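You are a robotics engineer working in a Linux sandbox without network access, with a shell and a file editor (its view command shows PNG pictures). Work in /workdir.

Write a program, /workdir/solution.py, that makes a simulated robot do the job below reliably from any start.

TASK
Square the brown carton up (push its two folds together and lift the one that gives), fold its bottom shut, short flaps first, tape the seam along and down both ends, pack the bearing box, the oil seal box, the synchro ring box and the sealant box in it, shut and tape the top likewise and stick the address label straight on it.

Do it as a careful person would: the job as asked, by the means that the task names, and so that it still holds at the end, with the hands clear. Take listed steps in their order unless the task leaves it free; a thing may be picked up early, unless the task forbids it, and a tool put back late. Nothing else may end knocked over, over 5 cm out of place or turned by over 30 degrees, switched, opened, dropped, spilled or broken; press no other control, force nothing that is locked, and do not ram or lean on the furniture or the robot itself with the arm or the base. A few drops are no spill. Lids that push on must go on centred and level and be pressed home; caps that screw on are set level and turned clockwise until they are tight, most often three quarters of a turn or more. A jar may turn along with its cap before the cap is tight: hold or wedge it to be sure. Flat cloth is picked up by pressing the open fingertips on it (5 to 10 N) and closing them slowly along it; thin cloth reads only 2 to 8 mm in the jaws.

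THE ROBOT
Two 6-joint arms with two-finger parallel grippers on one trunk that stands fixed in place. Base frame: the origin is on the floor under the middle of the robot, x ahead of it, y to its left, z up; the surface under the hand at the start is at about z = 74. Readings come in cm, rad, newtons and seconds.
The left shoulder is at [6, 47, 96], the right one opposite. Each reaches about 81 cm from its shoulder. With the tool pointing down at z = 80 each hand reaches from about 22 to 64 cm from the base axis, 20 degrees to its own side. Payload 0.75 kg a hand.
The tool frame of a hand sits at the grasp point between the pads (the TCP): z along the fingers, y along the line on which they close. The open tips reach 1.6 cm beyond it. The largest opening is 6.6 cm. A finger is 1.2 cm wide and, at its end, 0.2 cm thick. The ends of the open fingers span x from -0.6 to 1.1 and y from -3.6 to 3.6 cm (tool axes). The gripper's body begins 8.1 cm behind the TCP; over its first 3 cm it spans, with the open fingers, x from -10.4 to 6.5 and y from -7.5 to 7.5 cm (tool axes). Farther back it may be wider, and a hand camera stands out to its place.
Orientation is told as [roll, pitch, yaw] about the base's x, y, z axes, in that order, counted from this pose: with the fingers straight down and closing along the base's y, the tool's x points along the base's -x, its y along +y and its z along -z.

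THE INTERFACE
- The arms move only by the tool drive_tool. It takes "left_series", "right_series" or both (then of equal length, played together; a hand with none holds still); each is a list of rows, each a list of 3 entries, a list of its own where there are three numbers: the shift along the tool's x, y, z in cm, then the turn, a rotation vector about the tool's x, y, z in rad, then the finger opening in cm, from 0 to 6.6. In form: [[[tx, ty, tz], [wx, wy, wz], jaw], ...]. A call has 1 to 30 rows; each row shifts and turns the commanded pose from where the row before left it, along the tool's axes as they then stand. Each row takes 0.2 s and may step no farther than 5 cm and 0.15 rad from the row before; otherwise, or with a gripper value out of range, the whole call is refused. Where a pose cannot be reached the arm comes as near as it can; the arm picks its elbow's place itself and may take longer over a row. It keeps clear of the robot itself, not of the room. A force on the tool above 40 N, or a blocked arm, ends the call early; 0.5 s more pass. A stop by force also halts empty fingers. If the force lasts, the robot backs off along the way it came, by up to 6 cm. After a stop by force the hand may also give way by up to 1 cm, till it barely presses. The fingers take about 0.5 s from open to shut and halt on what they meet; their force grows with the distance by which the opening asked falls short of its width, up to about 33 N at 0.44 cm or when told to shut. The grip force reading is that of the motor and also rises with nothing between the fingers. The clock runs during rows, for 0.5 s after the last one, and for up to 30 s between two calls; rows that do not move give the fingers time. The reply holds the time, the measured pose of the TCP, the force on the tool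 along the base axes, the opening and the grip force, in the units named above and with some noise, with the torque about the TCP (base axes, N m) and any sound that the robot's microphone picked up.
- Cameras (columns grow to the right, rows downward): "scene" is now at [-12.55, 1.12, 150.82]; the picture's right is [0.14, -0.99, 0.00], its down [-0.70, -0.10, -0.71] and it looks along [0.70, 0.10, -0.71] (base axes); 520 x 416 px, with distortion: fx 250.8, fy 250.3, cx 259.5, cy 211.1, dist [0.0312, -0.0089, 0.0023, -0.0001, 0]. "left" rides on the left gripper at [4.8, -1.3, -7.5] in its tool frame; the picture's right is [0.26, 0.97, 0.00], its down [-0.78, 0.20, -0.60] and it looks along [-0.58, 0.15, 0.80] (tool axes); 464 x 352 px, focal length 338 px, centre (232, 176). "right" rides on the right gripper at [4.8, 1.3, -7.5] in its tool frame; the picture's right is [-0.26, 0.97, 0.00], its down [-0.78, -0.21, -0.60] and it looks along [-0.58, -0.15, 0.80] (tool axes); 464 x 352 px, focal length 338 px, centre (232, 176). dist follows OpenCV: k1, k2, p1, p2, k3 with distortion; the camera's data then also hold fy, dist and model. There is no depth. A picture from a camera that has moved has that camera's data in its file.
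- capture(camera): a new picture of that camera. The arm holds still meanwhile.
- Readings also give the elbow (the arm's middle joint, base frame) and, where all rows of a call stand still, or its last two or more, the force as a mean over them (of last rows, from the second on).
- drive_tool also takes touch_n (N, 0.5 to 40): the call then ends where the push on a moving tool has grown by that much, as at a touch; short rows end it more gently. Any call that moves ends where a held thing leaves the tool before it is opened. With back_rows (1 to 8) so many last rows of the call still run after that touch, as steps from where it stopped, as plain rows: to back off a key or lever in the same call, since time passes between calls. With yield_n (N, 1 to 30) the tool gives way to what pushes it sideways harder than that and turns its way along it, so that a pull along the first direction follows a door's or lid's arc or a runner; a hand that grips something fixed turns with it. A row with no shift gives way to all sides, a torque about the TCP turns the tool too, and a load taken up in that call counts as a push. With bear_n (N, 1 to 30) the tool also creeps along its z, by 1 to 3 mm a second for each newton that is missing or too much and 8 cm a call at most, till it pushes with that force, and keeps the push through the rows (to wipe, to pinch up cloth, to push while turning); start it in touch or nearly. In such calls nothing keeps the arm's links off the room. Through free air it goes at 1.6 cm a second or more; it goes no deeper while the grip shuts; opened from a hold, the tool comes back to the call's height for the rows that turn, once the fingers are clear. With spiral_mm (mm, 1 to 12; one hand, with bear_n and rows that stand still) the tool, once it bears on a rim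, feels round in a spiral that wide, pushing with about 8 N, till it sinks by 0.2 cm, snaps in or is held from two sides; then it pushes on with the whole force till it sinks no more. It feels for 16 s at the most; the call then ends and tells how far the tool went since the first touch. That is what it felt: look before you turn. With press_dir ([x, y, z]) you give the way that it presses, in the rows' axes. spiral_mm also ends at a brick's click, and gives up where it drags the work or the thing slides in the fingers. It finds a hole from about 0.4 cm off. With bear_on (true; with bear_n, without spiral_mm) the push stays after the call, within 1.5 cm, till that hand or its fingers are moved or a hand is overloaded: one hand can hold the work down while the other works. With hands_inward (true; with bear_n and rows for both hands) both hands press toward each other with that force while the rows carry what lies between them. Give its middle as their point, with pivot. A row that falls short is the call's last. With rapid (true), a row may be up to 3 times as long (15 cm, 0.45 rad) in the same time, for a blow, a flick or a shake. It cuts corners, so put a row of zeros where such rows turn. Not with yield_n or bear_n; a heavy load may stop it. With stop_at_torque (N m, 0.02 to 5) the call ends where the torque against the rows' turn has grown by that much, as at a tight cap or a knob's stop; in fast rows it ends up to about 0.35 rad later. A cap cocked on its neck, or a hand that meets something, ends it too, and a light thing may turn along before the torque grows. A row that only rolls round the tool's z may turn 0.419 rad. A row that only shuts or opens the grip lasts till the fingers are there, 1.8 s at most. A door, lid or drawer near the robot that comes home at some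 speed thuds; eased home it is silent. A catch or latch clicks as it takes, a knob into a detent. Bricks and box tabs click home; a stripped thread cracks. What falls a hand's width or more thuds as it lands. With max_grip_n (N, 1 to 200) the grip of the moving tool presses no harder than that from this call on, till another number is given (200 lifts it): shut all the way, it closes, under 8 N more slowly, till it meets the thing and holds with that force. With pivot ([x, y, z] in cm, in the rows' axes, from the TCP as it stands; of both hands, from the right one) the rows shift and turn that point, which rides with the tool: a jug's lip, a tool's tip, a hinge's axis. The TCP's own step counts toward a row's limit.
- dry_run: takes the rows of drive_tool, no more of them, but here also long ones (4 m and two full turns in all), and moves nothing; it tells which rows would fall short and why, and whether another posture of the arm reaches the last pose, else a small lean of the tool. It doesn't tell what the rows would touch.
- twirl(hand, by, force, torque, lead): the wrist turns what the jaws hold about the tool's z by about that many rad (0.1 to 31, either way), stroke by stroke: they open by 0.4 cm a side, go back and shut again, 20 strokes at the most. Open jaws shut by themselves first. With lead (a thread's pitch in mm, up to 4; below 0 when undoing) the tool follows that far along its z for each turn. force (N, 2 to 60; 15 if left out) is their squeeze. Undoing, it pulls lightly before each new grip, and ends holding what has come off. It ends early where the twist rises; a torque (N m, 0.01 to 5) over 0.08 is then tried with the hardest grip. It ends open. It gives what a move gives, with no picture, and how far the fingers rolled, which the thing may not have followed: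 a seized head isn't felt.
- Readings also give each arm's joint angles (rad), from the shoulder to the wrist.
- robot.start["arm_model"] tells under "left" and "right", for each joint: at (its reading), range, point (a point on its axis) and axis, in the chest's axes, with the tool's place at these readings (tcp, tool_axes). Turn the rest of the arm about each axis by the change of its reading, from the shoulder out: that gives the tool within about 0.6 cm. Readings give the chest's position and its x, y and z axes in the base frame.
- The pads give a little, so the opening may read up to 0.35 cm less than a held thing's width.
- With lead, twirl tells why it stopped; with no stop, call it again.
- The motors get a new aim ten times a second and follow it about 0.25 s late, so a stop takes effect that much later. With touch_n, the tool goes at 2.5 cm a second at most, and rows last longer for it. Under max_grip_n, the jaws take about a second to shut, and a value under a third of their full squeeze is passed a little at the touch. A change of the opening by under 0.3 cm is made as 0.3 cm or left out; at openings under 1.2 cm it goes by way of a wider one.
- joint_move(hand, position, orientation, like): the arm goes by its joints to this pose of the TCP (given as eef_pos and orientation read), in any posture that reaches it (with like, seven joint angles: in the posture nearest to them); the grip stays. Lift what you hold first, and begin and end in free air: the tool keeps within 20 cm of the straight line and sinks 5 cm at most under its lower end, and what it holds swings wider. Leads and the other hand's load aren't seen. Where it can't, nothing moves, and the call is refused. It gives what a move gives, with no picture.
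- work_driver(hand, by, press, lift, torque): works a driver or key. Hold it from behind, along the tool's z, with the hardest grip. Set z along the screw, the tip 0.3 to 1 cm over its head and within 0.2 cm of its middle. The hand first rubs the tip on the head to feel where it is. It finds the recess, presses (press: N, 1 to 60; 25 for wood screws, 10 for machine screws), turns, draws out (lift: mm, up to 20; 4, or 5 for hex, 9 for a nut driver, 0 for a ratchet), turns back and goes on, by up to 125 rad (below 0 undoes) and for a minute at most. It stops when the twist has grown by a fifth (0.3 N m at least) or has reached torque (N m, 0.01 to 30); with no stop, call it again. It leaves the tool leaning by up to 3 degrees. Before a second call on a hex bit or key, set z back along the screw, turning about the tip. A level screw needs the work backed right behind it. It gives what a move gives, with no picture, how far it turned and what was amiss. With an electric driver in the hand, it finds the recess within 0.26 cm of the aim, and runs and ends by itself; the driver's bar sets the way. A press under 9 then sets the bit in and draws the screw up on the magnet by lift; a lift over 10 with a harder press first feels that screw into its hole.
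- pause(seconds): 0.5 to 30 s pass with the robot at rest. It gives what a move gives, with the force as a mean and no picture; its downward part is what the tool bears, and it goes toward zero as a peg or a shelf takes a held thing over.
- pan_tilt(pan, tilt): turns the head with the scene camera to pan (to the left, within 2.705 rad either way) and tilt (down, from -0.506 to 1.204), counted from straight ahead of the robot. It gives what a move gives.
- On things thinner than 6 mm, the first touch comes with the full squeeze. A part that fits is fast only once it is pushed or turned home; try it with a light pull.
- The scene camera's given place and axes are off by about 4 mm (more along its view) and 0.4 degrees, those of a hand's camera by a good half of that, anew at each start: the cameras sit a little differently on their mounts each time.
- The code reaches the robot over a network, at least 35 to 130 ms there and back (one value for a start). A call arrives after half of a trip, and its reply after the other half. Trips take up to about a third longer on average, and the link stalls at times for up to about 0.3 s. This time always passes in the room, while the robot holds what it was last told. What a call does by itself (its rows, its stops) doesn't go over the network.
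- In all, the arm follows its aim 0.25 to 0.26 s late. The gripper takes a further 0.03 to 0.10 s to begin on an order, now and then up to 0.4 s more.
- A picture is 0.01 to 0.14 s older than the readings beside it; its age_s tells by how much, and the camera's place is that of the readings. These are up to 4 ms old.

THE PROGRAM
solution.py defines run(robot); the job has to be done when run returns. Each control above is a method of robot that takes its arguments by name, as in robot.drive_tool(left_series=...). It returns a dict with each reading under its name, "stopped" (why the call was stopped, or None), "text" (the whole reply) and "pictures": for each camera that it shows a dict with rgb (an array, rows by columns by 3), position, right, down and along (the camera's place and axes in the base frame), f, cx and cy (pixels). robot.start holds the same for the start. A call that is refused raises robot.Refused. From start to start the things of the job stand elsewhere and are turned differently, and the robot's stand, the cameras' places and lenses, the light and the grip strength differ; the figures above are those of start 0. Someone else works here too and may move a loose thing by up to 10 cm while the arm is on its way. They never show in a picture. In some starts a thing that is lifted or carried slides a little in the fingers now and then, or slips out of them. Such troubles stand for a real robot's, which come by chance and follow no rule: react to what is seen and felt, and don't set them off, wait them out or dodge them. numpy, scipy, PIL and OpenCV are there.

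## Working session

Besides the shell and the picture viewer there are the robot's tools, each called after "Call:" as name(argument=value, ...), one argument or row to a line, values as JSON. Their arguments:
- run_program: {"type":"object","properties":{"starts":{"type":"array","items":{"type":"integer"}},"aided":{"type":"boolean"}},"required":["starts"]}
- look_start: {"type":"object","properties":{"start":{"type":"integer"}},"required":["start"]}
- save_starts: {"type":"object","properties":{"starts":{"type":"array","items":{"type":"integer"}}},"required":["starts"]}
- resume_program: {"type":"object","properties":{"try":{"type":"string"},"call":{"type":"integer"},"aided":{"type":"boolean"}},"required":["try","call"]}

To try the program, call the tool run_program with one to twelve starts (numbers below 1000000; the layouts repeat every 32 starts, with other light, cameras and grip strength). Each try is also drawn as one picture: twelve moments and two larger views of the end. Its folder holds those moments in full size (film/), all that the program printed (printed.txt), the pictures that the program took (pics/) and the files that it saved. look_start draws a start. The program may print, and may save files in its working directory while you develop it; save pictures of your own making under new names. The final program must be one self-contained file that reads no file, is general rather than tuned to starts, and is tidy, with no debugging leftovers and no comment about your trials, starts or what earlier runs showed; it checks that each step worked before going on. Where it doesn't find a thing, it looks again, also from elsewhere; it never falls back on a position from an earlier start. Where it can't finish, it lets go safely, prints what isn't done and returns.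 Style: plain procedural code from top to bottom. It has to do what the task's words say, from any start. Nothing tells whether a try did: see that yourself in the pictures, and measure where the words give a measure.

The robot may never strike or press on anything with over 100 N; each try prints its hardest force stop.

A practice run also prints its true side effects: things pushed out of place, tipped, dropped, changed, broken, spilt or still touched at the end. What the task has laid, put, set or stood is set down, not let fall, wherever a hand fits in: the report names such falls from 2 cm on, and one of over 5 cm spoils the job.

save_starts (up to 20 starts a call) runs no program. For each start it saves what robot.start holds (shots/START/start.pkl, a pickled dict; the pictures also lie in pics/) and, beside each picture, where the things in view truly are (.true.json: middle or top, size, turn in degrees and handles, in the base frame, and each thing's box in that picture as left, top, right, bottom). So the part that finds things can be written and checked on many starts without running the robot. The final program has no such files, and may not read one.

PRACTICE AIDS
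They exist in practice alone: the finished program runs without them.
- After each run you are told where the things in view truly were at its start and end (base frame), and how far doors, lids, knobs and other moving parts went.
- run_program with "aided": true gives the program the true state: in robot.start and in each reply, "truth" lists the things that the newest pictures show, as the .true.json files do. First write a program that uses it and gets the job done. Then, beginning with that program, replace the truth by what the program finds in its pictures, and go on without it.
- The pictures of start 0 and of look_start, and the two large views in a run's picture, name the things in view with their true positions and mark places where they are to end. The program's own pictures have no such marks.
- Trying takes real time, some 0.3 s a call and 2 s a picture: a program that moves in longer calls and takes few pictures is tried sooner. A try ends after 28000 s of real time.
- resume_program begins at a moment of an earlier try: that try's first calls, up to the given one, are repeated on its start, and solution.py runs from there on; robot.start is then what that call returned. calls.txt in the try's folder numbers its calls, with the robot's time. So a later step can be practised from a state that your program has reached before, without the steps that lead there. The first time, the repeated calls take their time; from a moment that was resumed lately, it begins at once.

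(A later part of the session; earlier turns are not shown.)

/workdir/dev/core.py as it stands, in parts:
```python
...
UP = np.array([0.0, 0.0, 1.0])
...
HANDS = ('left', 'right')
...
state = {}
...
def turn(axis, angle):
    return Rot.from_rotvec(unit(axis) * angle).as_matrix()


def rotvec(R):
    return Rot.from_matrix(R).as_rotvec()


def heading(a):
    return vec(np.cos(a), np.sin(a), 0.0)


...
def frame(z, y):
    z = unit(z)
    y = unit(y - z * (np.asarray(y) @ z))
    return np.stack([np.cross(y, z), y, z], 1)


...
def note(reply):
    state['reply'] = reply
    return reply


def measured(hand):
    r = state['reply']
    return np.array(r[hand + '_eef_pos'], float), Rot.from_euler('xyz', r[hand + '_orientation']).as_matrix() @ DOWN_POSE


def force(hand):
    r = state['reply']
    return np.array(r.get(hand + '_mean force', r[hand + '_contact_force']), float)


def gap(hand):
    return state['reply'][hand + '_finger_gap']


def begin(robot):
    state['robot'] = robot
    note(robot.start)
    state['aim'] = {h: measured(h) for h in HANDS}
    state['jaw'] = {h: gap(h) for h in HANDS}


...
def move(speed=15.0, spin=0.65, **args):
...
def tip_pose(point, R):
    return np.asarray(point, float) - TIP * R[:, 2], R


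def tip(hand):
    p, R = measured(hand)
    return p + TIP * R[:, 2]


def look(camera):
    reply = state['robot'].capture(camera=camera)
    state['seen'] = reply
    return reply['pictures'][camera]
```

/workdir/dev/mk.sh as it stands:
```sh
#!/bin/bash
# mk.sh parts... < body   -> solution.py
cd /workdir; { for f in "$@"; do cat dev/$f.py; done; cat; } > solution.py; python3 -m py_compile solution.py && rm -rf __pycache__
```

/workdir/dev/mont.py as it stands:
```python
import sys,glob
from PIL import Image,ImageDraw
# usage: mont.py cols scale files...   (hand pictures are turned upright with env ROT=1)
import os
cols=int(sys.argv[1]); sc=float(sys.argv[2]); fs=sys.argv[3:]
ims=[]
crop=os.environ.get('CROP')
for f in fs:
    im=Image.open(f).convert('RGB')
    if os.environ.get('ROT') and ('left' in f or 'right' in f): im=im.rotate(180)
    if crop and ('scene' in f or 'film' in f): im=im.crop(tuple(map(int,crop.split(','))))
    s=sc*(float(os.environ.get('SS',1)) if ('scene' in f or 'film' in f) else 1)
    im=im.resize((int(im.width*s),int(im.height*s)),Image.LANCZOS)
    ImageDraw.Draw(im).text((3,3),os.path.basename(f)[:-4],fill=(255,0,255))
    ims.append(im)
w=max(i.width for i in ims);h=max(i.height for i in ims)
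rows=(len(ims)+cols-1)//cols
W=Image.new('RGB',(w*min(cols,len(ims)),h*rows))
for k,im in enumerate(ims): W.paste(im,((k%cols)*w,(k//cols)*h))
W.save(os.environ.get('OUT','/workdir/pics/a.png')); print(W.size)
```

Call:
run_program(
  starts=[15],
  aided=true,
)

```text
start 15: the program ran to its end; ended at 28 s after 32 calls; force stops 0; side effects: sp carton right is still touched; sp carton back is still touched; sp board is still touched; sp carton left is still touched; picture: runs/005_start15/film.png
truly, at the start (base frame, cm): brown carton middle [42.5, -2.5, 74.2], turned -90.0 degrees; bearing box middle [33.5, 17.7, 76.0], turned -86.0 degrees; brown carton inside top [38.0, -2.5, 81.8], turned -90.0 degrees; oil seal box middle [33.8, 27.3, 75.9], turned -95.0 degrees; synchro ring box middle [47.5, 17.7, 76.4], turned -93.0 degrees; sealant box middle [47.0, 27.3, 76.3], turned 2.0 degrees; address label middle [63.4, 18.0, 81.5], turned -90.0 degrees; order board middle [42.0, 22.5, 74.4], turned -90.0 degrees; brown carton left bottom flap middle [34.0, 1.0, 74.8], turned to 0.0 degrees (shut 90.0, open 0.0); brown carton front bottom flap middle [33.6, -2.5, 74.2], turned to 0.0 degrees (shut 90.0, open 0.0); brown carton back bottom flap middle [33.6, -17.5, 75.1], turned to 0.0 degrees (shut 90.0, open 0.0); brown carton left wall middle [42.5, 1.0, 74.8], turned to 2.0 degrees (shut 90.0, open 0.0); brown carton back wall middle [42.5, -17.5, 75.1], turned to 178.0 degrees (shut 90.0, open 0.0); brown carton left top flap middle [51.0, 1.0, 74.8], turned to 0.0 degrees (shut 90.0, open 0.0); label feeder middle [66.0, 18.0, 77.7], turned -90.0 degrees; brown carton front top flap middle [51.4, -2.5, 74.2], turned to 0.0 degrees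 (shut 90.0, open 0.0)
truly, at the end (base frame, cm): brown carton middle [46.1, 0.7, 74.2], turned -92.0 degrees; bearing box middle [34.3, 18.4, 76.0], turned -82.0 degrees; brown carton inside top [41.6, 0.9, 81.8], turned -92.0 degrees; oil seal box middle [34.0, 28.0, 75.9], turned -91.0 degrees; synchro ring box middle [48.9, 20.5, 76.4], turned -85.0 degrees; sealant box middle [47.1, 28.9, 76.3], turned 6.0 degrees; address label middle [63.4, 18.0, 81.5], turned -90.0 degrees; brown carton left wall middle [46.4, 13.3, 81.7], turned to 100.8 degrees (shut 90.0, open 0.0); brown carton left top flap middle [54.9, 13.1, 81.7], turned to 0.0 degrees (shut 90.0, open 0.0); brown carton right wall middle [45.8, -9.0, 81.8], turned to 100.8 degrees (shut 90.0, open 0.0); brown carton right bottom flap middle [37.3, -8.8, 81.7], turned to -0.0 degrees (shut 90.0, open 0.0); brown carton left bottom flap middle [37.9, 13.6, 81.7], turned to 0.0 degrees (shut 90.0, open 0.0); order board middle [42.5, 23.8, 74.4], turned -86.0 degrees; brown carton back wall middle [46.1, 3.6, 89.3], turned to 79.2 degrees (shut 90.0, open 0.0); brown carton right top flap middle [54.3, -9.3, 81.8], turned to -0.0 degrees (shut 90.0, open 0.0); brown carton back bottom flap middle [37.2, 3.8, 89.3], turned to 0.0 degrees (shut 90.0, open 0.0)
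truly, parts that move: brown carton left bottom flap turns from 90 (shut) to 0 (open) degrees: 0 at the start, 0 to 0 on the way, 0 at the end; brown carton front bottom flap turns from 90 (shut) to 0 (open) degrees: 0 at the start, 0 to 0 on the way, 0 at the end; brown carton back bottom flap turns from 90 (shut) to 0 (open) degrees: 0 at the start, 0 to 0 on the way, 0 at the end; brown carton left wall turns from 90 (shut) to 0 (open) degrees: 2 at the start, 2 to 100.8 on the way, 100.8 at the end; brown carton back wall turns from 90 (shut) to 0 (open) degrees: 178 at the start, 79.2 to 178 on the way, 79.2 at the end; brown carton left top flap turns from 90 (shut) to 0 (open) degrees: 0 at the start, 0 to 0 on the way, 0 at the end; brown carton front top flap turns from 90 (shut) to 0 (open) degrees: 0 at the start, 0 to 0 on the way, 0 at the end; brown carton back top flap turns from 90 (shut) to 0 (open) degrees: 0 at the start, 0 to 0 on the way, 0 at the end
T': 0.0, 'rightT': -0.0, 'back wall': 178.0, 'leftB': 0.0, 'rightB': -0.0, 'frontT': 0.0} [('inside', [39.0, 0.8, 84.6], -90.0, None), ('brown carton', [43.5, -1.4, 77.3], -90.0, 17)]
a75 l t=20 tip [44.3  9.5 74. ] err [1.8 2.  0.2] [ 0. -1.  1.] F [1. 0. 2.] gap 5.0 q [ 0.8  1.6  0.8  0.6 -1.6] stopped in row 5 (right hand): the arm was blocked (hand on something outside); the commanded pose is now the 
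a75 r t=20 tip [ 45.7 -25.5  86.6] err [0. 0. 0.] [0. 0. 0.] F [3. 0. 2.] gap 5.0 q [ 0.3  1.8  0.3  0.9 -1.4] stopped in row 5 (right hand): the arm was blocked (hand on something outside); the commanded pose is now the 
 TRUTH {'left wall': 2.1, 'right wall': 2.1, 'leftT': 0.0, 'rightT': -0.0, 'back wall': 178.0, 'leftB': 0.0, 'rightB': -0.0, 'frontT': 0.0} [('inside', [39.6, 1.6, 85.0], -89.0, None), ('brown carton', [44.1, -0.8, 77.7], -89.0, 19)]
a90 l t=23 tip [46.  11.4 74.1] err [3.4 3.9 0.3] [ 0. -2.  2.] F [-0.  1.  2.] gap 5.0 q [ 0.8  1.6  0.8  0.6 -1.6] stopped in row 12 (right hand): the arm was blocked (hand on something outside); the commanded pose is now the
a90 r t=23 tip [ 47.2 -23.1  88. ] err [0. 0. 0.] [0. 0. 0.] F [4. 2. 2.] gap 5.0 q [ 0.4  1.6  0.3  1.  -1.2] stopped in row 12 (right hand): the arm was blocked (hand on something outside); the commanded pose is now the
 TRUTH {'left wall': 4.1, 'right wall': 4.1, 'leftT': 0.0, 'rightT': -0.0, 'back wall': 175.9, 'leftB': 0.0, 'rightB': -0.0, 'frontT': 0.0} [('inside', [41.2, 3.7, 85.1], -90.0, None), ('brown carton', [45.7, 1.1, 77.9], -90.0, 20)]
a105 l t=26 tip [46.7 12.3 74.2] err [4.1 4.7 0.4] [ 1. -3.  2.] F [0. 5. 3.] gap 4.97 q [ 0.8  1.6  0.8  0.6 -1.7] 
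a105 r t=26 tip [ 44.2 -11.6  89.1] err [ 1.6 -1.7  1.2] [ 1. -2. -2.] F [ -7. -13.  10.] gap 4.97 q [ 0.5  1.5  0.3  1.  -1. ] 
 TRUTH {'left wall': 84.8, 'right wall': 84.8, 'leftT': 0.0, 'leftB': 0.0, 'rightB': -0.0, 'back wall': 95.2, 'rightT': -0.0, 'backB': 0.0} [('inside', [41.6, 0.8, 81.8], -91.0, None), ('brown carton', [46.0, 0.7, 74.2], -91.0, 0)]
a120 l t=28 tip [47.4 12.7 74.6] err [4.8 5.2 0.8] [ 0. -2.  4.] F [1. 8. 7.] gap 4.97 q [ 0.7  1.6  0.8  0.6 -1.6] 
a120 r t=28 tip [44.3 -7.4 89. ] err [ 1.7 -1.   2.4] [ 2. -2. -3.] F [-3. -9. 19.] gap 4.97 q [ 0.5  1.4  0.3  1.  -1. ] 
 TRUTH {'left wall': 100.8, 'leftT': 0.0, 'right wall': 100.8, 'rightB': -0.0, 'leftB': 0.0, 'back wall': 79.2, 'rightT': -0.0, 'backB': 0.0} [('inside', [41.6, 0.9, 81.8], -92.0, None), ('brown carton', [46.1, 0.7, 74.2], -92.0, 0)]
```

```bash
cd /workdir; R=runs/005_start15; cut -c1-170 $R/printed.txt | head -36; P=$R/pics; CROP=150,110,400,260 SS=1.8 ROT=1 python3 dev/mont.py 4 1.0 $(ls $P/*.png | tail -n +4 | head -16)
```

```text
above l t=3 tip [42.2 10.6 90.1] err [-0.3  0.1  0.1] [ 0. -0. -0.] F [-8.  4.  1.] gap 5.0 q [ 0.4  1.6  0.6  0.9 -1.3] 
above r t=3 tip [ 42.5 -30.4  90.1] err [-0.   0.   0.1] [ 1. -0. -0.] F [-3. -0.  1.] gap 5.0 q [ 0.2  1.9  0.4  1.  -1.5] 
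low l t=5 tip [42.7 10.2 76.5] err [ 0.1 -0.3  0.5] [-0. -0. -0.] F [ 1. -1.  3.] gap 5.0 q [ 0.7  1.7  0.8  0.6 -1.6] 
low r t=5 tip [ 42.7 -30.1  76.5] err [0.2 0.3 0.5] [ 1. -0. -0.] F [2. 1. 3.] gap 5.0 q [ 0.5  2.   0.6  0.7 -1.8] 
z75.0 l t=6 tip [42.6 10.3 75.5] err [ 0.1 -0.2  0.5] [-0. -0. -0.] F [-0.  0.  3.] gap 5.0 q [ 0.7  1.7  0.9  0.6 -1.6] 
z75.0 r t=6 tip [ 42.6 -30.1  75.4] err [0.1 0.3 0.4] [ 1. -0. -0.] F [-1. -1.  3.] gap 5.0 q [ 0.5  2.   0.6  0.6 -1.8] 
z74.5 l t=7 tip [42.5 10.3 74.8] err [ 0.  -0.2  0.3] [-0. -0. -0.] F [-3.  2.  4.] gap 5.0 q [ 0.7  1.7  0.9  0.6 -1.7] 
z74.5 r t=7 tip [ 42.5 -29.9  75. ] err [0.  0.5 0.5] [ 1. -0.  0.] F [-4. -1.  6.] gap 5.0 q [ 0.5  2.   0.6  0.6 -1.8] 
z74.0 l t=7 tip [42.6 10.2 74.7] err [ 0.1 -0.3  0.6] [-0. -1. -1.] F [-4.  3.  8.] gap 5.0 q [ 0.7  1.7  0.9  0.6 -1.7] 
z74.0 r t=7 tip [ 42.4 -29.7  74.5] err [-0.1  0.8  0.5] [ 1. -0.  1.] F [-3. -1.  8.] gap 5.0 q [ 0.5  2.   0.6  0.6 -1.9] 
z73.5 l t=8 tip [42.6 10.  74.4] err [ 0.1 -0.5  0.9] [-1. -1. -1.] F [-5.  2.  9.] gap 4.97 q [ 0.7  1.7  0.9  0.6 -1.7] 
z73.5 r t=8 tip [ 42.6 -29.6  74.4] err [0.  0.9 0.9] [ 1. -1.  1.] F [-7. -2. 16.] gap 4.93 q [ 0.5  2.   0.6  0.6 -1.9] 
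z73.0 l t=9 tip [42.6  9.8 74.2] err [ 0.1 -0.7  1.2] [-1. -2. -2.] F [-5.  1. 11.] gap 5.0 q [ 0.7  1.7  0.9  0.6 -1.7] 
z73.0 r t=9 tip [ 42.7 -29.5  74.3] err [0.2 1.  1.3] [ 1. -2.  1.] F [-11.  -2.  22.] gap 4.93 q [ 0.5  2.   0.7  0.6 -1.9] 
touch l t=11 tip [43.   8.5 74. ] err [0.5 0.5 0.2] [-0. -0.  1.] F [-8.  7.  4.] gap 5.0 q [ 0.8  1.6  0.8  0.6 -1.6] 
touch r t=11 tip [ 42.7 -28.7  74.2] err [ 0.2 -0.7  0.4] [ 1. -0. -2.] F [-7. -8.  6.] gap 4.97 q [ 0.5  2.   0.6  0.6 -1.8] 
 TRUTH {'right wall': 2.0, 'left wall': 2.0, 'leftT': 0.0, 'rightT': -0.0, 'back wall': 178.0, 'rightB': -0.0, 'leftB': 0.0} [('inside', [38.1, -2.3, 81.8], -90.0, None),
push l t=12 tip [43.3  8.4 74. ] err [0.8 0.9 0.2] [ 0. -0.  0.] F [-10.  14.  10.] gap 5.04 q [ 0.8  1.6  0.8  0.6 -1.6] 
push r t=12 tip [ 42.9 -28.7  74.2] err [ 0.4 -1.7  0. ] [ 0. -0. -1.] F [ -7. -10.   2.] gap 5.0 q [ 0.5  2.   0.6  0.6 -1.8] 
 TRUTH {'right wall': 2.0, 'left wall': 2.0, 'leftT': 0.0, 'rightT': -0.0, 'back wall': 178.0, 'rightB': -0.0, 'leftB': 0.0} [('inside', [38.3, -2.3, 81.8], -91.0, None),
a10 l t=14 tip [43.3  8.4 74. ] err [0.8 0.9 0.2] [ 0. -0.  0.] F [-8. 12.  9.] gap 5.0 q [ 0.8  1.6  0.8  0.6 -1.6] 
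a10 r t=14 tip [ 42.6 -28.6  76. ] err [ 0.1 -1.4 -0.8] [-0.  1. -1.] F [ 4. -5. -8.] gap 5.0 q [ 0.5  2.   0.6  0.7 -1.7] 
 TRUTH {'right wall': 2.0, 'left wall': 2.0, 'leftT': 0.0, 'rightT': -0.0, 'back wall': 178.0, 'rightB': -0.0, 'leftB': 0.0} [('inside', [38.4, -2.0, 82.3], -91.0, None),
a20 l t=15 tip [43.4  8.4 74. ] err [0.9 0.9 0.2] [ 0. -0.  0.] F [-8. 13.  9.] gap 5.04 q [ 0.8  1.6  0.8  0.6 -1.6] 
a20 r t=15 tip [ 42.6 -28.5  78.1] err [ 0.1 -1.8 -1.1] [-0.  1. -1.] F [-0. -8. -6.] gap 5.0 q [ 0.4  2.   0.5  0.7 -1.6] 
 TRUTH {'left wall': 2.0, 'right wall': 2.0, 'leftT': 0.0, 'rightT': -0.0, 'back wall': 178.0, 'rightB': -0.0, 'leftB': 0.0} [('inside', [38.4, -1.5, 83.0], -91.0, None),
a35 l t=16 tip [43.4  8.5 74. ] err [0.9 1.  0.2] [ 0. -0.  0.] F [-8. 13. 11.] gap 5.04 q [ 0.8  1.6  0.8  0.6 -1.6] 
a35 r t=16 tip [ 43.1 -27.9  81.4] err [ 0.6 -2.9 -1.1] [-1.  1. -2.] F [ -1. -13.  -5.] gap 5.0 q [ 0.4  1.9  0.5  0.8 -1.5] 
 TRUTH {'left wall': 2.0, 'right wall': 2.0, 'leftT': 0.0, 'rightT': -0.0, 'back wall': 178.0, 'rightB': -0.0, 'leftB': 0.0} [('inside', [38.5, -0.7, 83.8], -91.0, None),
a55 l t=18 tip [43.9  9.  74. ] err [1.4 1.5 0.2] [ 0. -1.  1.] F [-6. 14. 11.] gap 5.04 q [ 0.8  1.6  0.8  0.6 -1.6] 
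a55 r t=18 tip [ 44.6 -26.3  85. ] err [ 2.1 -4.8 -0.8] [-2. -0. -3.] F [ -0. -21.   0.] gap 5.0 q [ 0.3  1.8  0.4  0.9 -1.4] 
 TRUTH {'left wall': 2.1, 'right wall': 2.0, 'leftT': 0.0, 'rightT': -0.0, 'back wall': 178.0, 'leftB': 0.0, 'rightB': -0.0, 'frontT': 0.0} [('inside', [39.0, 0.8, 84.6],
a75 l t=20 tip [44.3  9.5 74. ] err [1.8 2.  0.2] [ 0. -1.  1.] F [1. 0. 2.] gap 5.0 q [ 0.8  1.6  0.8  0.6 -1.6] stopped in row 5 (right hand): the arm was blocked (hand
a75 r t=20 tip [ 45.7 -25.5  86.6] err [0. 0. 0.] [0. 0. 0.] F [3. 0. 2.] gap 5.0 q [ 0.3  1.8  0.3  0.9 -1.4] stopped in row 5 (right hand): the arm was blocked (hand on
 TRUTH {'left wall': 2.1, 'right wall': 2.1, 'leftT': 0.0, 'rightT': -0.0, 'back wall': 178.0, 'leftB': 0.0, 'rightB': -0.0, 'frontT': 0.0} [('inside', [39.6, 1.6, 85.0],
a90 l t=23 tip [46.  11.4 74.1] err [3.4 3.9 0.3] [ 0. -2.  2.] F [-0.  1.  2.] gap 5.0 q [ 0.8  1.6  0.8  0.6 -1.6] stopped in row 12 (right hand): the arm was blocked (
(1856, 1408)
```

View /workdir/pics/a.png

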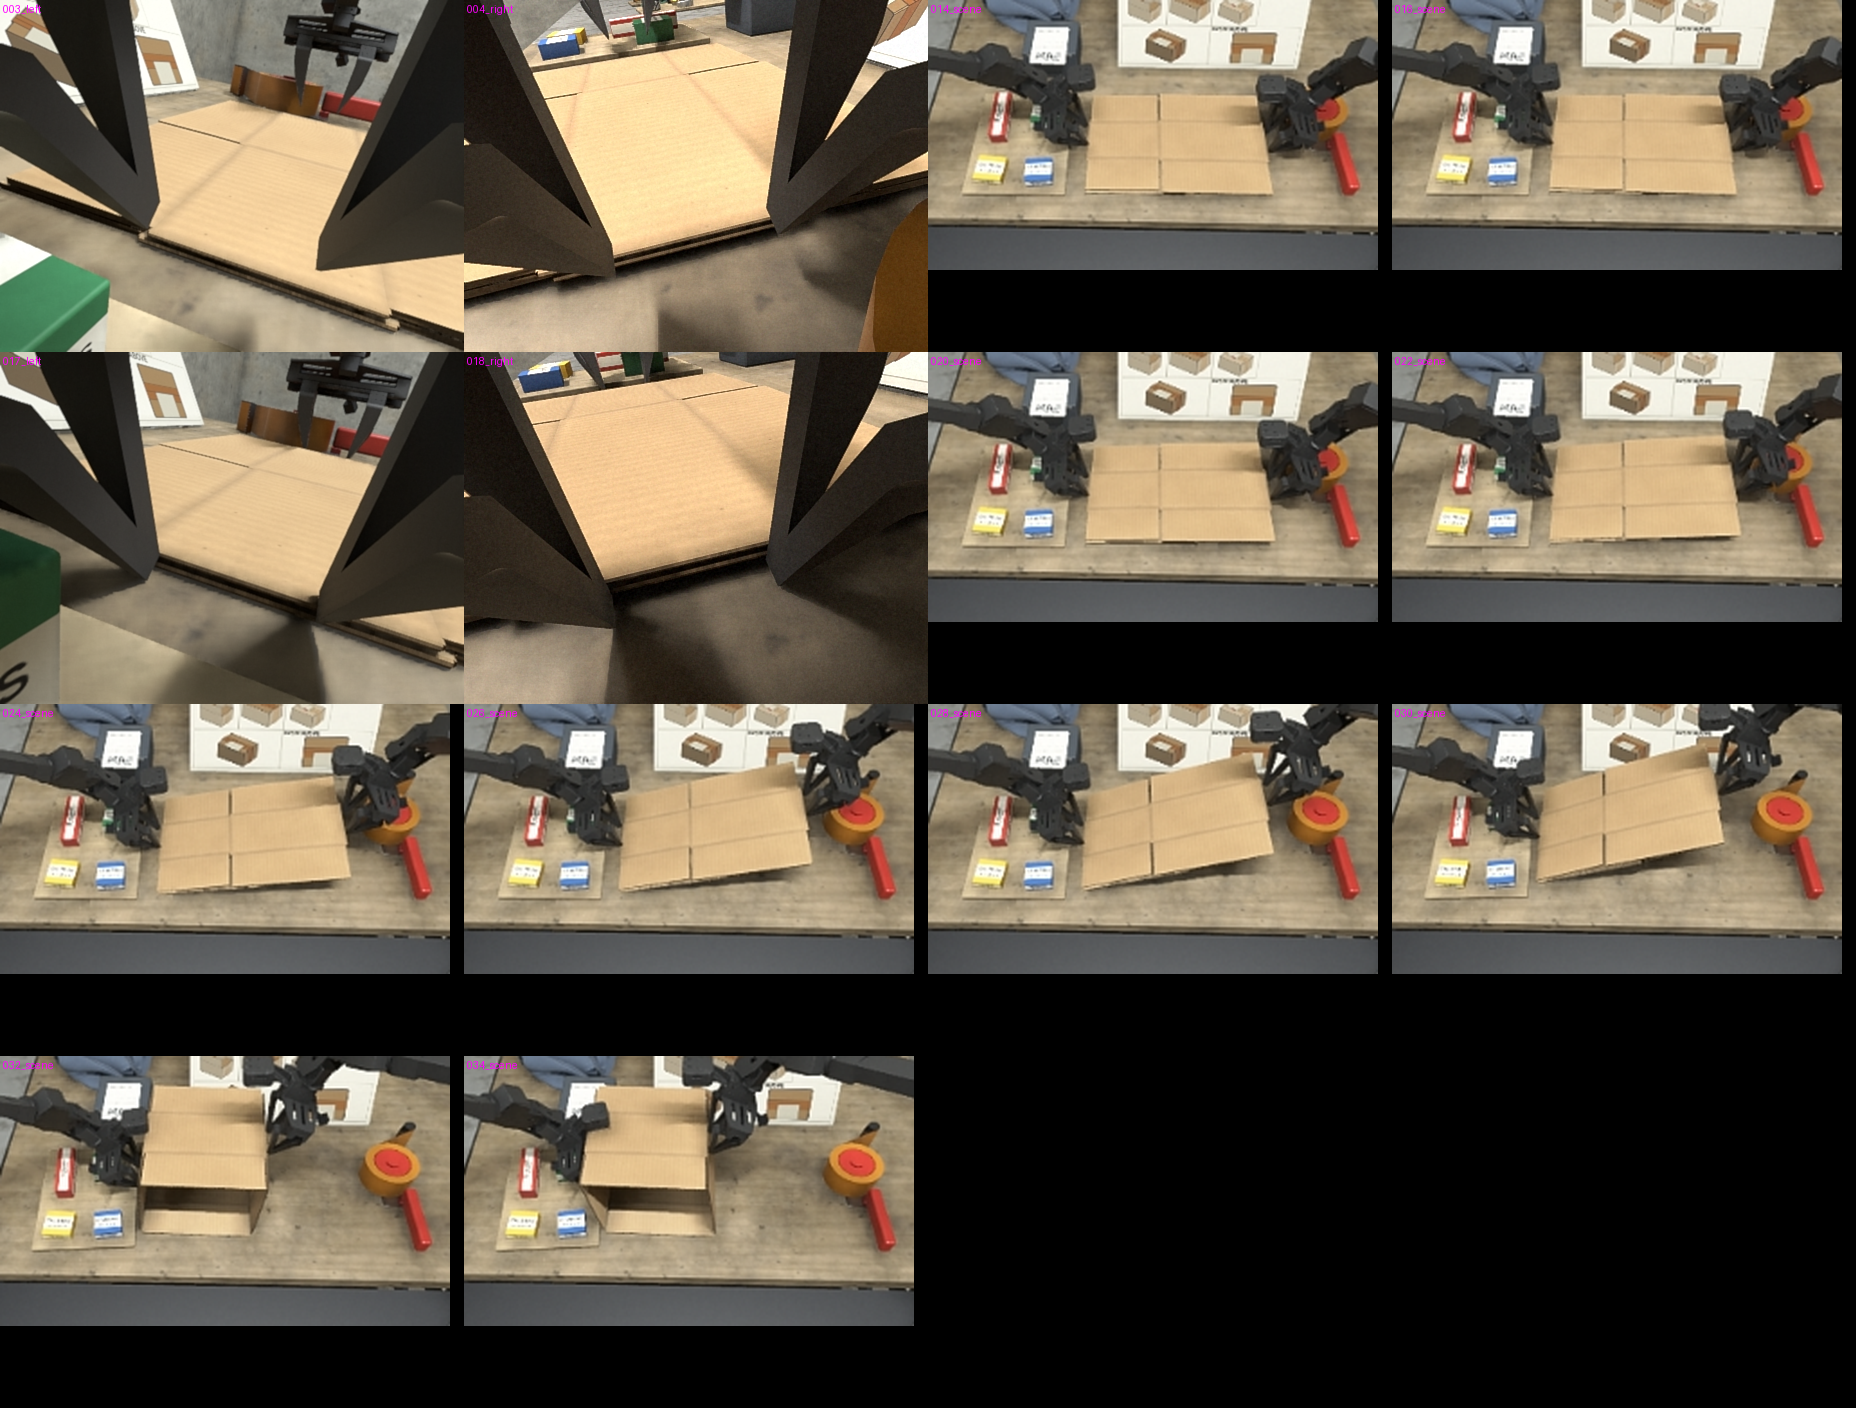

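```bash
cd /workdir; cat > dev/dbg.py <<'EOF'

np.set_printoptions(precision=2, suppress=True, linewidth=190)
import pickle, copy, glob, os
DBG = {'n': 0, 'log': {}, 'calls': []}
class Proxy:
    def __init__(s, r): s.r = r; s.start = r.start; s.Refused = r.Refused
    def __getattr__(s, name):
        f = getattr(s.r, name)
        def g(**k):
            snap()
            out = f(**k); DBG['n'] += 1
            DBG['calls'].append((DBG['n'], name, copy.deepcopy(state.get('aim')), {a: b for a, b in k.items() if 'series' not in a}, {a: b for a, b in out.items() if a not in ('pictures', 'text')}))
            return out
        return g
def snap(force=False):
    pass
def mark(tag=''):
    DBG['log'][DBG['n']] = copy.deepcopy({k: v for k, v in state.items() if k not in ('robot', 'seen')})
    if tag: print('MARK', tag, 'call', DBG['n'])
def rep(tag, *hands):
    r = state['reply']; mark()
    for h in hands or HANDS:
        p, R = measured(h); a, Ra = state['aim'][h]
        print('#%d %s %s tip' % (DBG['n'], tag, h[0]), tip(h).round(1), 'err', (p - a).round(1), np.degrees(rotvec(R @ Ra.T)).round(0), 'F', force(h).round(0), 'gap', gap(h), 'q', np.array(r[h + '_joint angles'])[[3,4,5,6]].round(1), (r['stopped'] or '')[:100])
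def truth(cam='scene'):
    look(cam)
    return {t['name'].replace('brown carton ', ''): t for t in state['seen'].get('truth', [])}
def show(tag='', cam='scene'):
    T = truth(cam); mark()
    print('#%d' % DBG['n'], tag, 'TRUTH', ' '.join('%s=%.0f' % (k.replace(' bottom flap','B').replace(' top flap','T').replace(' wall','W'), t['now']) for k, t in sorted(T.items()) if 'now' in t and (abs(t['now']) > 0.5)), [(T[k].get('top', T[k].get('centre')), T[k].get('yaw'), T[k].get('tilt')) for k in ('inside', 'brown carton', 'red tape gun') if k in T])
    return T
def tilted(hand, az, tilt, roll=0.0):
    z = -UP * np.cos(tilt) + heading(az) * np.sin(tilt)
    return frame(z, heading(az + np.pi / 2)) @ turn(UP, roll)
def dev_begin(robot, frm=None, call=None):
    begin(Proxy(robot))
    if frm is not None:
        d = glob.glob('/workdir/runs/%03d_*' % frm)[0]
        log = pickle.load(open(d + '/log.pkl', 'rb'))['log']
        state.update(log[call]); DBG['n'] = call
        DBG['log'] = {k: v for k, v in log.items() if k <= call}
        if 'left_eef_pos' in robot.start: note(robot.start)
def dev_end():
    mark(); pickle.dump(DBG, open('log.pkl', 'wb'))
def run(robot):
    dev_begin(robot, *FROM)
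    try: main(robot)
    finally: dev_end()
FROM = ()
EOF
dev/mk.sh core dbg <<'EOF'
def main(robot):
    RL=tilted('left',-np.pi/2,0.55); RR=tilted('right',np.pi/2,0.35)
    x=42.5
    move(left=tip_pose([x,10.5,90],RL)+(5,), right=tip_pose([x,-30.5,90],RR)+(5,))
    move(left=tip_pose([x,10.5,73.8],RL), right=tip_pose([x,-30.5,73.8],RR))
    move(left=tip_pose([x-1,6,73.8],RL), right=tip_pose([x-0.5,-28.5,73.8],RR),speed=4); rep('touch')
    move(left=tip_pose([x-1,3,73.8],RL), right=tip_pose([x-0.5,-31,73.8],RR),speed=4); rep('shift')
    move(right=[tip_pose([x-0.5,-31,78],RR),tip_pose([x-0.5,-29.5,84],RR),tip_pose([x-0.5,-28.5,88],RR)],speed=6); rep('lifted'); show()
    for k in range(1,7):
        move(left=tip_pose([x-1-0.45*k,3-0.5*k,73.8],RL),right=tip_pose([x-0.5-0.45*k,-28.5+1.1*k,88],RR),speed=4); rep('sq%d'%k); T=show()
        if T['left wall']['now']>15: break
    y=tip('left')[1]
    RL2=tilted('left',-np.pi/2,0.8)
    move(left=tip_pose([x-0.5,y-0.5,74.0],RL2),right=tip_pose([x,y-22.5,88],RR),speed=6); rep('90'); show()
    move(right=tip_pose([x,y-28,88],RR),speed=6); rep('rel','right'); show()
    move(right=tip_pose([x,y-18,87.5],RR),speed=6); rep('over'); show()
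    move(right=tip_pose([x,y-28,88],RR),speed=6); rep('rel','right'); show()
    state['robot'].pause(seconds=10); show('10s')
EOF
```

```text
(no output)
```

Call:
run_program(
  starts=[15],
  aided=true,
)

```text
start 15: the program ran to its end; ended at 38 s after 28 calls; force stops 0; side effects: sp carton right is still touched; sp carton left is still touched; picture: runs/006_start15/film.png
truly, at the start (base frame, cm): brown carton middle [42.5, -2.5, 74.2], turned -90.0 degrees; bearing box middle [33.5, 17.7, 76.0], turned -86.0 degrees; brown carton inside top [38.0, -2.5, 81.8], turned -90.0 degrees; oil seal box middle [33.8, 27.3, 75.9], turned -95.0 degrees; synchro ring box middle [47.5, 17.7, 76.4], turned -93.0 degrees; sealant box middle [47.0, 27.3, 76.3], turned 2.0 degrees; address label middle [63.4, 18.0, 81.5], turned -90.0 degrees; order board middle [42.0, 22.5, 74.4], turned -90.0 degrees; brown carton left bottom flap middle [34.0, 1.0, 74.8], turned to 0.0 degrees (shut 90.0, open 0.0); brown carton front bottom flap middle [33.6, -2.5, 74.2], turned to 0.0 degrees (shut 90.0, open 0.0); brown carton back bottom flap middle [33.6, -17.5, 75.1], turned to 0.0 degrees (shut 90.0, open 0.0); brown carton left wall middle [42.5, 1.0, 74.8], turned to 2.0 degrees (shut 90.0, open 0.0); brown carton back wall middle [42.5, -17.5, 75.1], turned to 178.0 degrees (shut 90.0, open 0.0); brown carton left top flap middle [51.0, 1.0, 74.8], turned to 0.0 degrees (shut 90.0, open 0.0); label feeder middle [66.0, 18.0, 77.7], turned -90.0 degrees; brown carton front top flap middle [51.4, -2.5, 74.2], turned to 0.0 degrees (shut 90.0, open 0.0)
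truly, at the end (base frame, cm): brown carton middle [47.4, 0.6, 78.3], turned -101.0 degrees; bearing box middle [34.0, 18.0, 76.0], turned -84.0 degrees; brown carton inside top [43.6, 4.3, 85.4], turned -101.0 degrees; oil seal box middle [34.0, 27.6, 75.9], turned -93.0 degrees; synchro ring box middle [50.1, 21.4, 76.4], turned -83.0 degrees; sealant box middle [47.2, 28.0, 76.3], turned 4.0 degrees; address label middle [63.4, 18.0, 81.5], turned -90.0 degrees; brown carton left wall middle [48.1, 4.1, 77.6], turned to 2.0 degrees (shut 90.0, open 0.0); brown carton right wall middle [44.3, -16.1, 85.5], turned to 2.0 degrees (shut 90.0, open 0.0); brown carton left bottom flap middle [39.7, 5.6, 77.6], turned to 0.0 degrees (shut 90.0, open 0.0); brown carton left top flap middle [56.4, 2.5, 77.6], turned to 0.0 degrees (shut 90.0, open 0.0); brown carton right top flap middle [52.7, -17.7, 85.5], turned to -0.0 degrees (shut 90.0, open 0.0); brown carton back wall middle [45.0, -12.7, 84.8], turned to 178.0 degrees (shut 90.0, open 0.0); order board middle [42.3, 23.0, 74.4], turned -88.0 degrees; brown carton front bottom flap middle [38.7, 2.3, 78.3], turned to 0.0 degrees (shut 90.0, open 0.0); brown carton back bottom flap middle [36.2, -11.0, 84.8], turned to 0.0 degrees (shut 90.0, open 0.0)
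truly, parts that move: brown carton left bottom flap turns from 90 (shut) to 0 (open) degrees: 0 at the start, 0 to 0 on the way, 0 at the end; brown carton front bottom flap turns from 90 (shut) to 0 (open) degrees: 0 at the start, 0 to 0.1 on the way, 0 at the end; brown carton back bottom flap turns from 90 (shut) to 0 (open) degrees: 0 at the start, 0 to 0 on the way, 0 at the end; brown carton left wall turns from 90 (shut) to 0 (open) degrees: 2 at the start, 2 to 2.1 on the way, 2 at the end; brown carton back wall turns from 90 (shut) to 0 (open) degrees: 178 at the start, 178 to 178 on the way, 178 at the end; brown carton left top flap turns from 90 (shut) to 0 (open) degrees: 0 at the start, 0 to 0 on the way, 0 at the end; brown carton front top flap turns from 90 (shut) to 0 (open) degrees: 0 at the start, 0 to 0 on the way, 0 at the end; brown carton back top flap turns from 90 (shut) to 0 (open) degrees: 0 at the start, 0 to 0 on the way, 0 at the end
 1.5  0.7  0.6 -1.4] stopped in row 1 (right hand): the arm was blocked (hand on something outside); the commanded pose i
#15 sq5 r tip [ 42.6 -29.4  87.8] err [0. 0. 0.] [0. 0. 0.] F [ 1. -0. -0.] gap 5.0 q [ 1.9  0.4  0.9 -1.4] stopped in row 1 (right hand): the arm was blocked (hand on something outside); the commanded pose i
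#16  TRUTH backW=178 leftW=2 [([39.3, -2.3, 85.4], -92.0, None), ([43.7, -5.3, 78.3], -92.0, 22)]
#17 sq6 l tip [43.8  4.8 74.2] err [0. 0. 0.] [0. 0. 0.] F [0. 1. 3.] gap 5.0 q [ 1.5  0.7  0.6 -1.4] stopped in row 11 (right hand): the arm was blocked (hand on something outside); the commanded pose 
#17 sq6 r tip [ 42.8 -29.6  87.6] err [0. 0. 0.] [0. 0. 0.] F [-0. -1.  0.] gap 5.0 q [ 1.9  0.3  0.9 -1.4] stopped in row 11 (right hand): the arm was blocked (hand on something outside); the commanded pose 
#18  TRUTH backW=178 leftW=2 [([39.5, -2.4, 85.3], -92.0, None), ([43.8, -5.3, 78.2], -92.0, 22)]
#19 90 l tip [46.1  8.1 74.2] err [0. 0. 0.] [0. 0. 0.] F [-2.  3.  4.] gap 5.0 q [ 1.6  1.3  0.6 -2. ] stopped in row 10 (right hand): the arm was blocked (hand on something outside); the commanded pose 
#19 90 r tip [ 45.9 -26.   87.8] err [0. 0. 0.] [0. 0. 0.] F [ 8.  3. -0.] gap 5.0 q [ 1.7  0.3  0.9 -1.3] stopped in row 10 (right hand): the arm was blocked (hand on something outside); the commanded pose 
#20  TRUTH backW=178 leftW=2 [([42.3, 1.1, 85.4], -91.0, None), ([46.7, -1.9, 78.3], -91.0, 22)]
#21 rel r tip [ 44.2 -25.6  88.1] err [ 1.6 -2.4  0.1] [-1. -1. -4.] F [ 9. -7.  4.] gap 5.0 q [ 1.8  0.4  0.9 -1.3] 
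#22  TRUTH backW=178 leftW=2 [([42.0, 1.5, 85.4], -94.0, None), ([46.2, -1.7, 78.4], -94.0, 23)]
#23 over l tip [48.6 11.  74.3] err [2.5 2.9 0.1] [ 1. -1.  2.] F [-1.  3.  2.] gap 5.0 q [ 1.6  1.2  0.6 -2. ] stopped in row 8 (right hand): the arm was blocked (hand on something outside); the commanded pose i
#23 over r tip [ 45.9 -23.2  87.7] err [0. 0. 0.] [0. 0. 0.] F [ 8.  3. -1.] gap 5.0 q [ 1.7  0.3  0.9 -1.2] stopped in row 8 (right hand): the arm was blocked (hand on something outside); the commanded pose i
#24  TRUTH backW=178 leftW=2 [([44.3, 4.1, 85.3], -95.0, None), ([48.4, 0.8, 78.2], -95.0, 22)]
#25 rel r tip [ 42.9 -23.5  87.8] err [ 0.4 -0.2 -0.2] [ 0. -0. -1.] F [10.  4. -2.] gap 5.0 q [ 1.8  0.4  0.9 -1.4] 
#26  TRUTH backW=178 leftW=2 [([43.6, 4.3, 85.4], -100.0, None), ([47.5, 0.7, 78.3], -100.0, 22)]
#28 10s TRUTH backW=178 leftW=2 [([43.6, 4.3, 85.4], -101.0, None), ([47.4, 0.6, 78.3], -101.0, 22)]
```

```bash
cd /workdir; R=$(ls -d runs/* | tail -1); ls $R; cut -c1-170 $R/printed.txt | head -24
```

```text
calls.txt
film
film.png
log.pkl
pics
printed.txt
solution.py
#3 touch l tip [42.7  7.6 74.1] err [1.2 1.6 0.3] [ 0. -0.  0.] F [-11.  17.  12.] gap 5.08 q [ 1.6  0.8  0.6 -1.6] 
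#3 touch r tip [ 42.6 -29.2  74.2] err [ 0.6 -0.7  0.4] [ 1. -1. -0.] F [-0. -7.  8.] gap 5.0 q [ 2.   0.6  0.6 -1.8] 
#4 shift l tip [44.1  5.6 74.1] err [2.5 2.5 0.3] [ 0. -1.  2.] F [-8. 18. 11.] gap 5.0 q [ 1.5  0.8  0.6 -1.4] 
#4 shift r tip [ 43.  -31.4  74.2] err [ 1.  -0.4  0.4] [ 1. -1. -1.] F [ 6. -3.  6.] gap 5.0 q [ 2.   0.7  0.6 -1.9] 
#5 lifted l tip [43.5  4.8 74.1] err [2.  1.8 0.3] [ 0. -1.  2.] F [-4. 12.  8.] gap 5.0 q [ 1.5  0.8  0.6 -1.4] 
#5 lifted r tip [ 42.2 -29.7  87.1] err [ 0.2 -1.2 -0.9] [ 0.  1. -2.] F [ 0. -5. -4.] gap 5.0 q [ 1.9  0.4  0.9 -1.5] 
#6  TRUTH backW=178 leftW=2 [([39.1, -2.4, 85.2], -92.0, None), ([43.5, -5.3, 78.0], -92.0, 21)]
#7 sq1 l tip [43.5  4.8 74.1] err [2.4 2.3 0.3] [ 0. -1.  2.] F [-4. 15. 10.] gap 5.0 q [ 1.5  0.8  0.6 -1.4] 
#7 sq1 r tip [ 42.2 -29.5  87.5] err [ 0.6 -2.1 -0.5] [-0.  1. -3.] F [  2. -10.  -1.] gap 5.0 q [ 1.9  0.4  0.9 -1.5] 
#8  TRUTH backW=178 leftW=2 [([39.1, -2.3, 85.3], -92.0, None), ([43.5, -5.3, 78.2], -92.0, 21)]
#9 sq2 l tip [43.5  4.8 74.1] err [2.9 2.8 0.3] [ 0. -1.  2.] F [-4. 18. 12.] gap 5.0 q [ 1.5  0.7  0.6 -1.4] 
#9 sq2 r tip [ 42.4 -29.4  87.7] err [ 1.3 -3.1 -0.3] [-0.  0. -3.] F [  5. -14.   2.] gap 5.0 q [ 1.9  0.4  0.9 -1.5] 
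#10  TRUTH backW=178 leftW=2 [([39.2, -2.3, 85.3], -92.0, None), ([43.5, -5.3, 78.2], -92.0, 22)]
#11 sq3 l tip [43.6  4.8 74.1] err [3.4 3.3 0.3] [ 1. -1.  2.] F [-4. 20. 14.] gap 5.04 q [ 1.5  0.7  0.6 -1.4] 
#11 sq3 r tip [ 42.5 -29.3  87.8] err [ 1.8 -4.1 -0.2] [-1. -0. -3.] F [  5. -18.   5.] gap 5.0 q [ 1.9  0.4  0.9 -1.5] 
#12  TRUTH backW=178 leftW=2 [([39.2, -2.2, 85.4], -92.0, None), ([43.6, -5.3, 78.3], -92.0, 22)]
#13 sq4 l tip [43.6  4.8 74.1] err [3.9 3.8 0.3] [ 1. -1.  3.] F [-4. 24. 17.] gap 5.04 q [ 1.5  0.7  0.6 -1.4] 
#13 sq4 r tip [ 42.6 -29.3  87.7] err [ 2.3 -5.2 -0.3] [-2. -1. -3.] F [  6. -26.   8.] gap 5.0 q [ 1.9  0.4  0.9 -1.4] 
#14  TRUTH backW=178 leftW=2 [([39.3, -2.2, 85.4], -92.0, None), ([43.6, -5.3, 78.2], -92.0, 22)]
#15 sq5 l tip [43.6  4.8 74.1] err [0. 0. 0.] [0. 0. 0.] F [-1. -0.  4.] gap 5.04 q [ 1.5  0.7  0.6 -1.4] stopped in row 1 (right hand): the arm was blocked (hand on some
#15 sq5 r tip [ 42.6 -29.4  87.8] err [0. 0. 0.] [0. 0. 0.] F [ 1. -0. -0.] gap 5.0 q [ 1.9  0.4  0.9 -1.4] stopped in row 1 (right hand): the arm was blocked (hand on so
#16  TRUTH backW=178 leftW=2 [([39.3, -2.3, 85.4], -92.0, None), ([43.7, -5.3, 78.3], -92.0, 22)]
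#17 sq6 l tip [43.8  4.8 74.2] err [0. 0. 0.] [0. 0. 0.] F [0. 1. 3.] gap 5.0 q [ 1.5  0.7  0.6 -1.4] stopped in row 11 (right hand): the arm was blocked (hand on somethi
#17 sq6 r tip [ 42.8 -29.6  87.6] err [0. 0. 0.] [0. 0. 0.] F [-0. -1.  0.] gap 5.0 q [ 1.9  0.3  0.9 -1.4] stopped in row 11 (right hand): the arm was blocked (hand on s
```

```bash
cd /workdir; dev/mk.sh core dbg <<'EOF'
def main(robot):
    DBG['n']=32
    RL=tilted('left',-np.pi/2,0.55); RR=tilted('right',np.pi/2,0.35)
    x=42.5;t=np.radians(120)
    state['aim']={'left':tip_pose([x,7.5,73.8],RL),'right':tip_pose([x,-13.5-14*np.cos(t),74.4+14*np.sin(t)],RR)}
    move(left=tip_pose([46.5,12,74.5],RL),right=tip_pose([44,-16,90],RR),speed=5); rep('rel'); show()
    move(left=[tip_pose([46,16,80],RL),tip_pose([42,25,95],RL)],right=tip_pose([40,-30,95],RR)); show()
    state['robot'].pause(seconds=20); show('20s')
    R=tilted('right',0.6,0.9)
    move(right=tip_pose([30,-20,92],R)); look('right')
    move(right=tip_pose([33,-13,90],R)); look('right')
    R=tilted('left',-0.6,0.9)
    move(right=tip_pose([30,-30,95],tilted('right',0.6,0.5)),left=tip_pose([30,18,90],R)); look('left')
EOF
```

```text
(no output)
```

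Call:
resume_program(
  try="005_start15",
  call=32,
  aided=true,
)

```text
start 15: the program ran to its end; ended at 61 s after 12 calls; force stops 0; side effects: none; picture: runs/007_start15/film.png
truly, at the start (base frame, cm): brown carton middle [42.5, -2.5, 74.2], turned -90.0 degrees; bearing box middle [33.5, 17.7, 76.0], turned -86.0 degrees; brown carton inside top [38.0, -2.5, 81.8], turned -90.0 degrees; oil seal box middle [33.8, 27.3, 75.9], turned -95.0 degrees; synchro ring box middle [47.5, 17.7, 76.4], turned -93.0 degrees; sealant box middle [47.0, 27.3, 76.3], turned 2.0 degrees; address label middle [63.4, 18.0, 81.5], turned -90.0 degrees; order board middle [42.0, 22.5, 74.4], turned -90.0 degrees; brown carton left bottom flap middle [34.0, 1.0, 74.8], turned to 0.0 degrees (shut 90.0, open 0.0); brown carton front bottom flap middle [33.6, -2.5, 74.2], turned to 0.0 degrees (shut 90.0, open 0.0); brown carton back bottom flap middle [33.6, -17.5, 75.1], turned to 0.0 degrees (shut 90.0, open 0.0); brown carton left wall middle [42.5, 1.0, 74.8], turned to 2.0 degrees (shut 90.0, open 0.0); brown carton back wall middle [42.5, -17.5, 75.1], turned to 178.0 degrees (shut 90.0, open 0.0); brown carton left top flap middle [51.0, 1.0, 74.8], turned to 0.0 degrees (shut 90.0, open 0.0); label feeder middle [66.0, 18.0, 77.7], turned -90.0 degrees; brown carton front top flap middle [51.4, -2.5, 74.2], turned to 0.0 degrees (shut 90.0, open 0.0)
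truly, at the end (base frame, cm): brown carton middle [45.9, 1.7, 74.2], turned -91.0 degrees; bearing box middle [34.3, 18.4, 76.0], turned -82.0 degrees; brown carton inside top [41.5, 1.8, 81.8], turned -91.0 degrees; oil seal box middle [34.0, 28.0, 75.9], turned -91.0 degrees; synchro ring box middle [49.2, 22.2, 76.4], turned -71.0 degrees; sealant box middle [47.1, 28.9, 76.3], turned 6.0 degrees; address label middle [63.4, 18.0, 81.5], turned -90.0 degrees; order board middle [42.5, 23.8, 74.4], turned -86.0 degrees; brown carton left bottom flap middle [37.5, 7.3, 79.4], turned to 0.0 degrees (shut 90.0, open 0.0); brown carton right bottom flap middle [37.0, -14.9, 79.1], turned to -0.0 degrees (shut 90.0, open 0.0); brown carton back bottom flap middle [36.8, -9.5, 84.4], turned to 0.0 degrees (shut 90.0, open 0.0); brown carton left wall middle [46.0, 7.1, 79.4], turned to 40.9 degrees (shut 90.0, open 0.0); brown carton right wall middle [45.5, -15.1, 79.1], turned to 40.9 degrees (shut 90.0, open 0.0); red tape gun middle [44.9, -40.4, 76.9], turned 0.0 degrees; brown carton back wall middle [45.7, -9.7, 84.4], turned to 139.1 degrees (shut 90.0, open 0.0); brown carton front bottom flap middle [37.0, 1.9, 74.2], turned to 0.4 degrees (shut 90.0, open 0.0)
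truly, parts that move: brown carton left bottom flap turns from 90 (shut) to 0 (open) degrees: 0 at the start, 0 to 0 on the way, 0 at the end; brown carton front bottom flap turns from 90 (shut) to 0 (open) degrees: 0 at the start, 0 to 0.4 on the way, 0.4 at the end; brown carton back bottom flap turns from 90 (shut) to 0 (open) degrees: 0 at the start, 0 to 0 on the way, 0 at the end; brown carton left wall turns from 90 (shut) to 0 (open) degrees: 2 at the start, 2 to 100.8 on the way, 40.9 at the end; brown carton back wall turns from 90 (shut) to 0 (open) degrees: 178 at the start, 79.2 to 178 on the way, 139.1 at the end; brown carton left top flap turns from 90 (shut) to 0 (open) degrees: 0 at the start, 0 to 0 on the way, 0 at the end; brown carton front top flap turns from 90 (shut) to 0 (open) degrees: 0 at the start, 0 to 0.2 on the way, 0.2 at the end; brown carton back top flap turns from 90 (shut) to 0 (open) degrees: 0 at the start, 0 to 0 on the way, 0 at the end
#33 rel l tip [49.6 15.6 75.2] err [3.  3.6 0.7] [ 0. -2.  2.] F [-6.  1.  3.] gap 5.0 q [ 1.6  0.8  0.7 -1.7] 
#33 rel r tip [ 44.  -15.8  89.3] err [-0.   0.2 -0.7] [-0.  0.  0.] F [10.  7. -3.] gap 5.0 q [ 1.6  0.3  1.  -1.2] 
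#34  TRUTH backW=139 leftW=41 [([41.5, 1.8, 81.8], -91.0, None), ([45.9, 1.7, 74.2], -91.0, 0)]
#36  TRUTH backW=139 leftW=41 [([41.5, 1.8, 81.8], -91.0, None), ([45.9, 1.7, 74.2], -91.0, 0), ([44.9, -40.4, 76.9], 0.0, 0)]
#38 20s TRUTH backW=139 leftW=41 [([41.5, 1.8, 81.8], -91.0, None), ([45.9, 1.7, 74.2], -91.0, 0), ([44.9, -40.4, 76.9], 0.0, 0)]
```

```bash
cd /workdir; R=$(ls -d runs/* | tail -1); P=$R/pics; ls $P | grep png | tr '\n' ' '; CROP=150,110,400,260 SS=1.8 ROT=1 python3 dev/mont.py 3 1.3 $(ls $P/*.png | tail -n 4) runs/005_start15/pics/017_left.png runs/005_start15/pics/004_right.png
```

```text
037_scene.png 039_scene.png 041_scene.png 044_scene.png 046_right.png 048_right.png 051_left.png (1809, 914)
```

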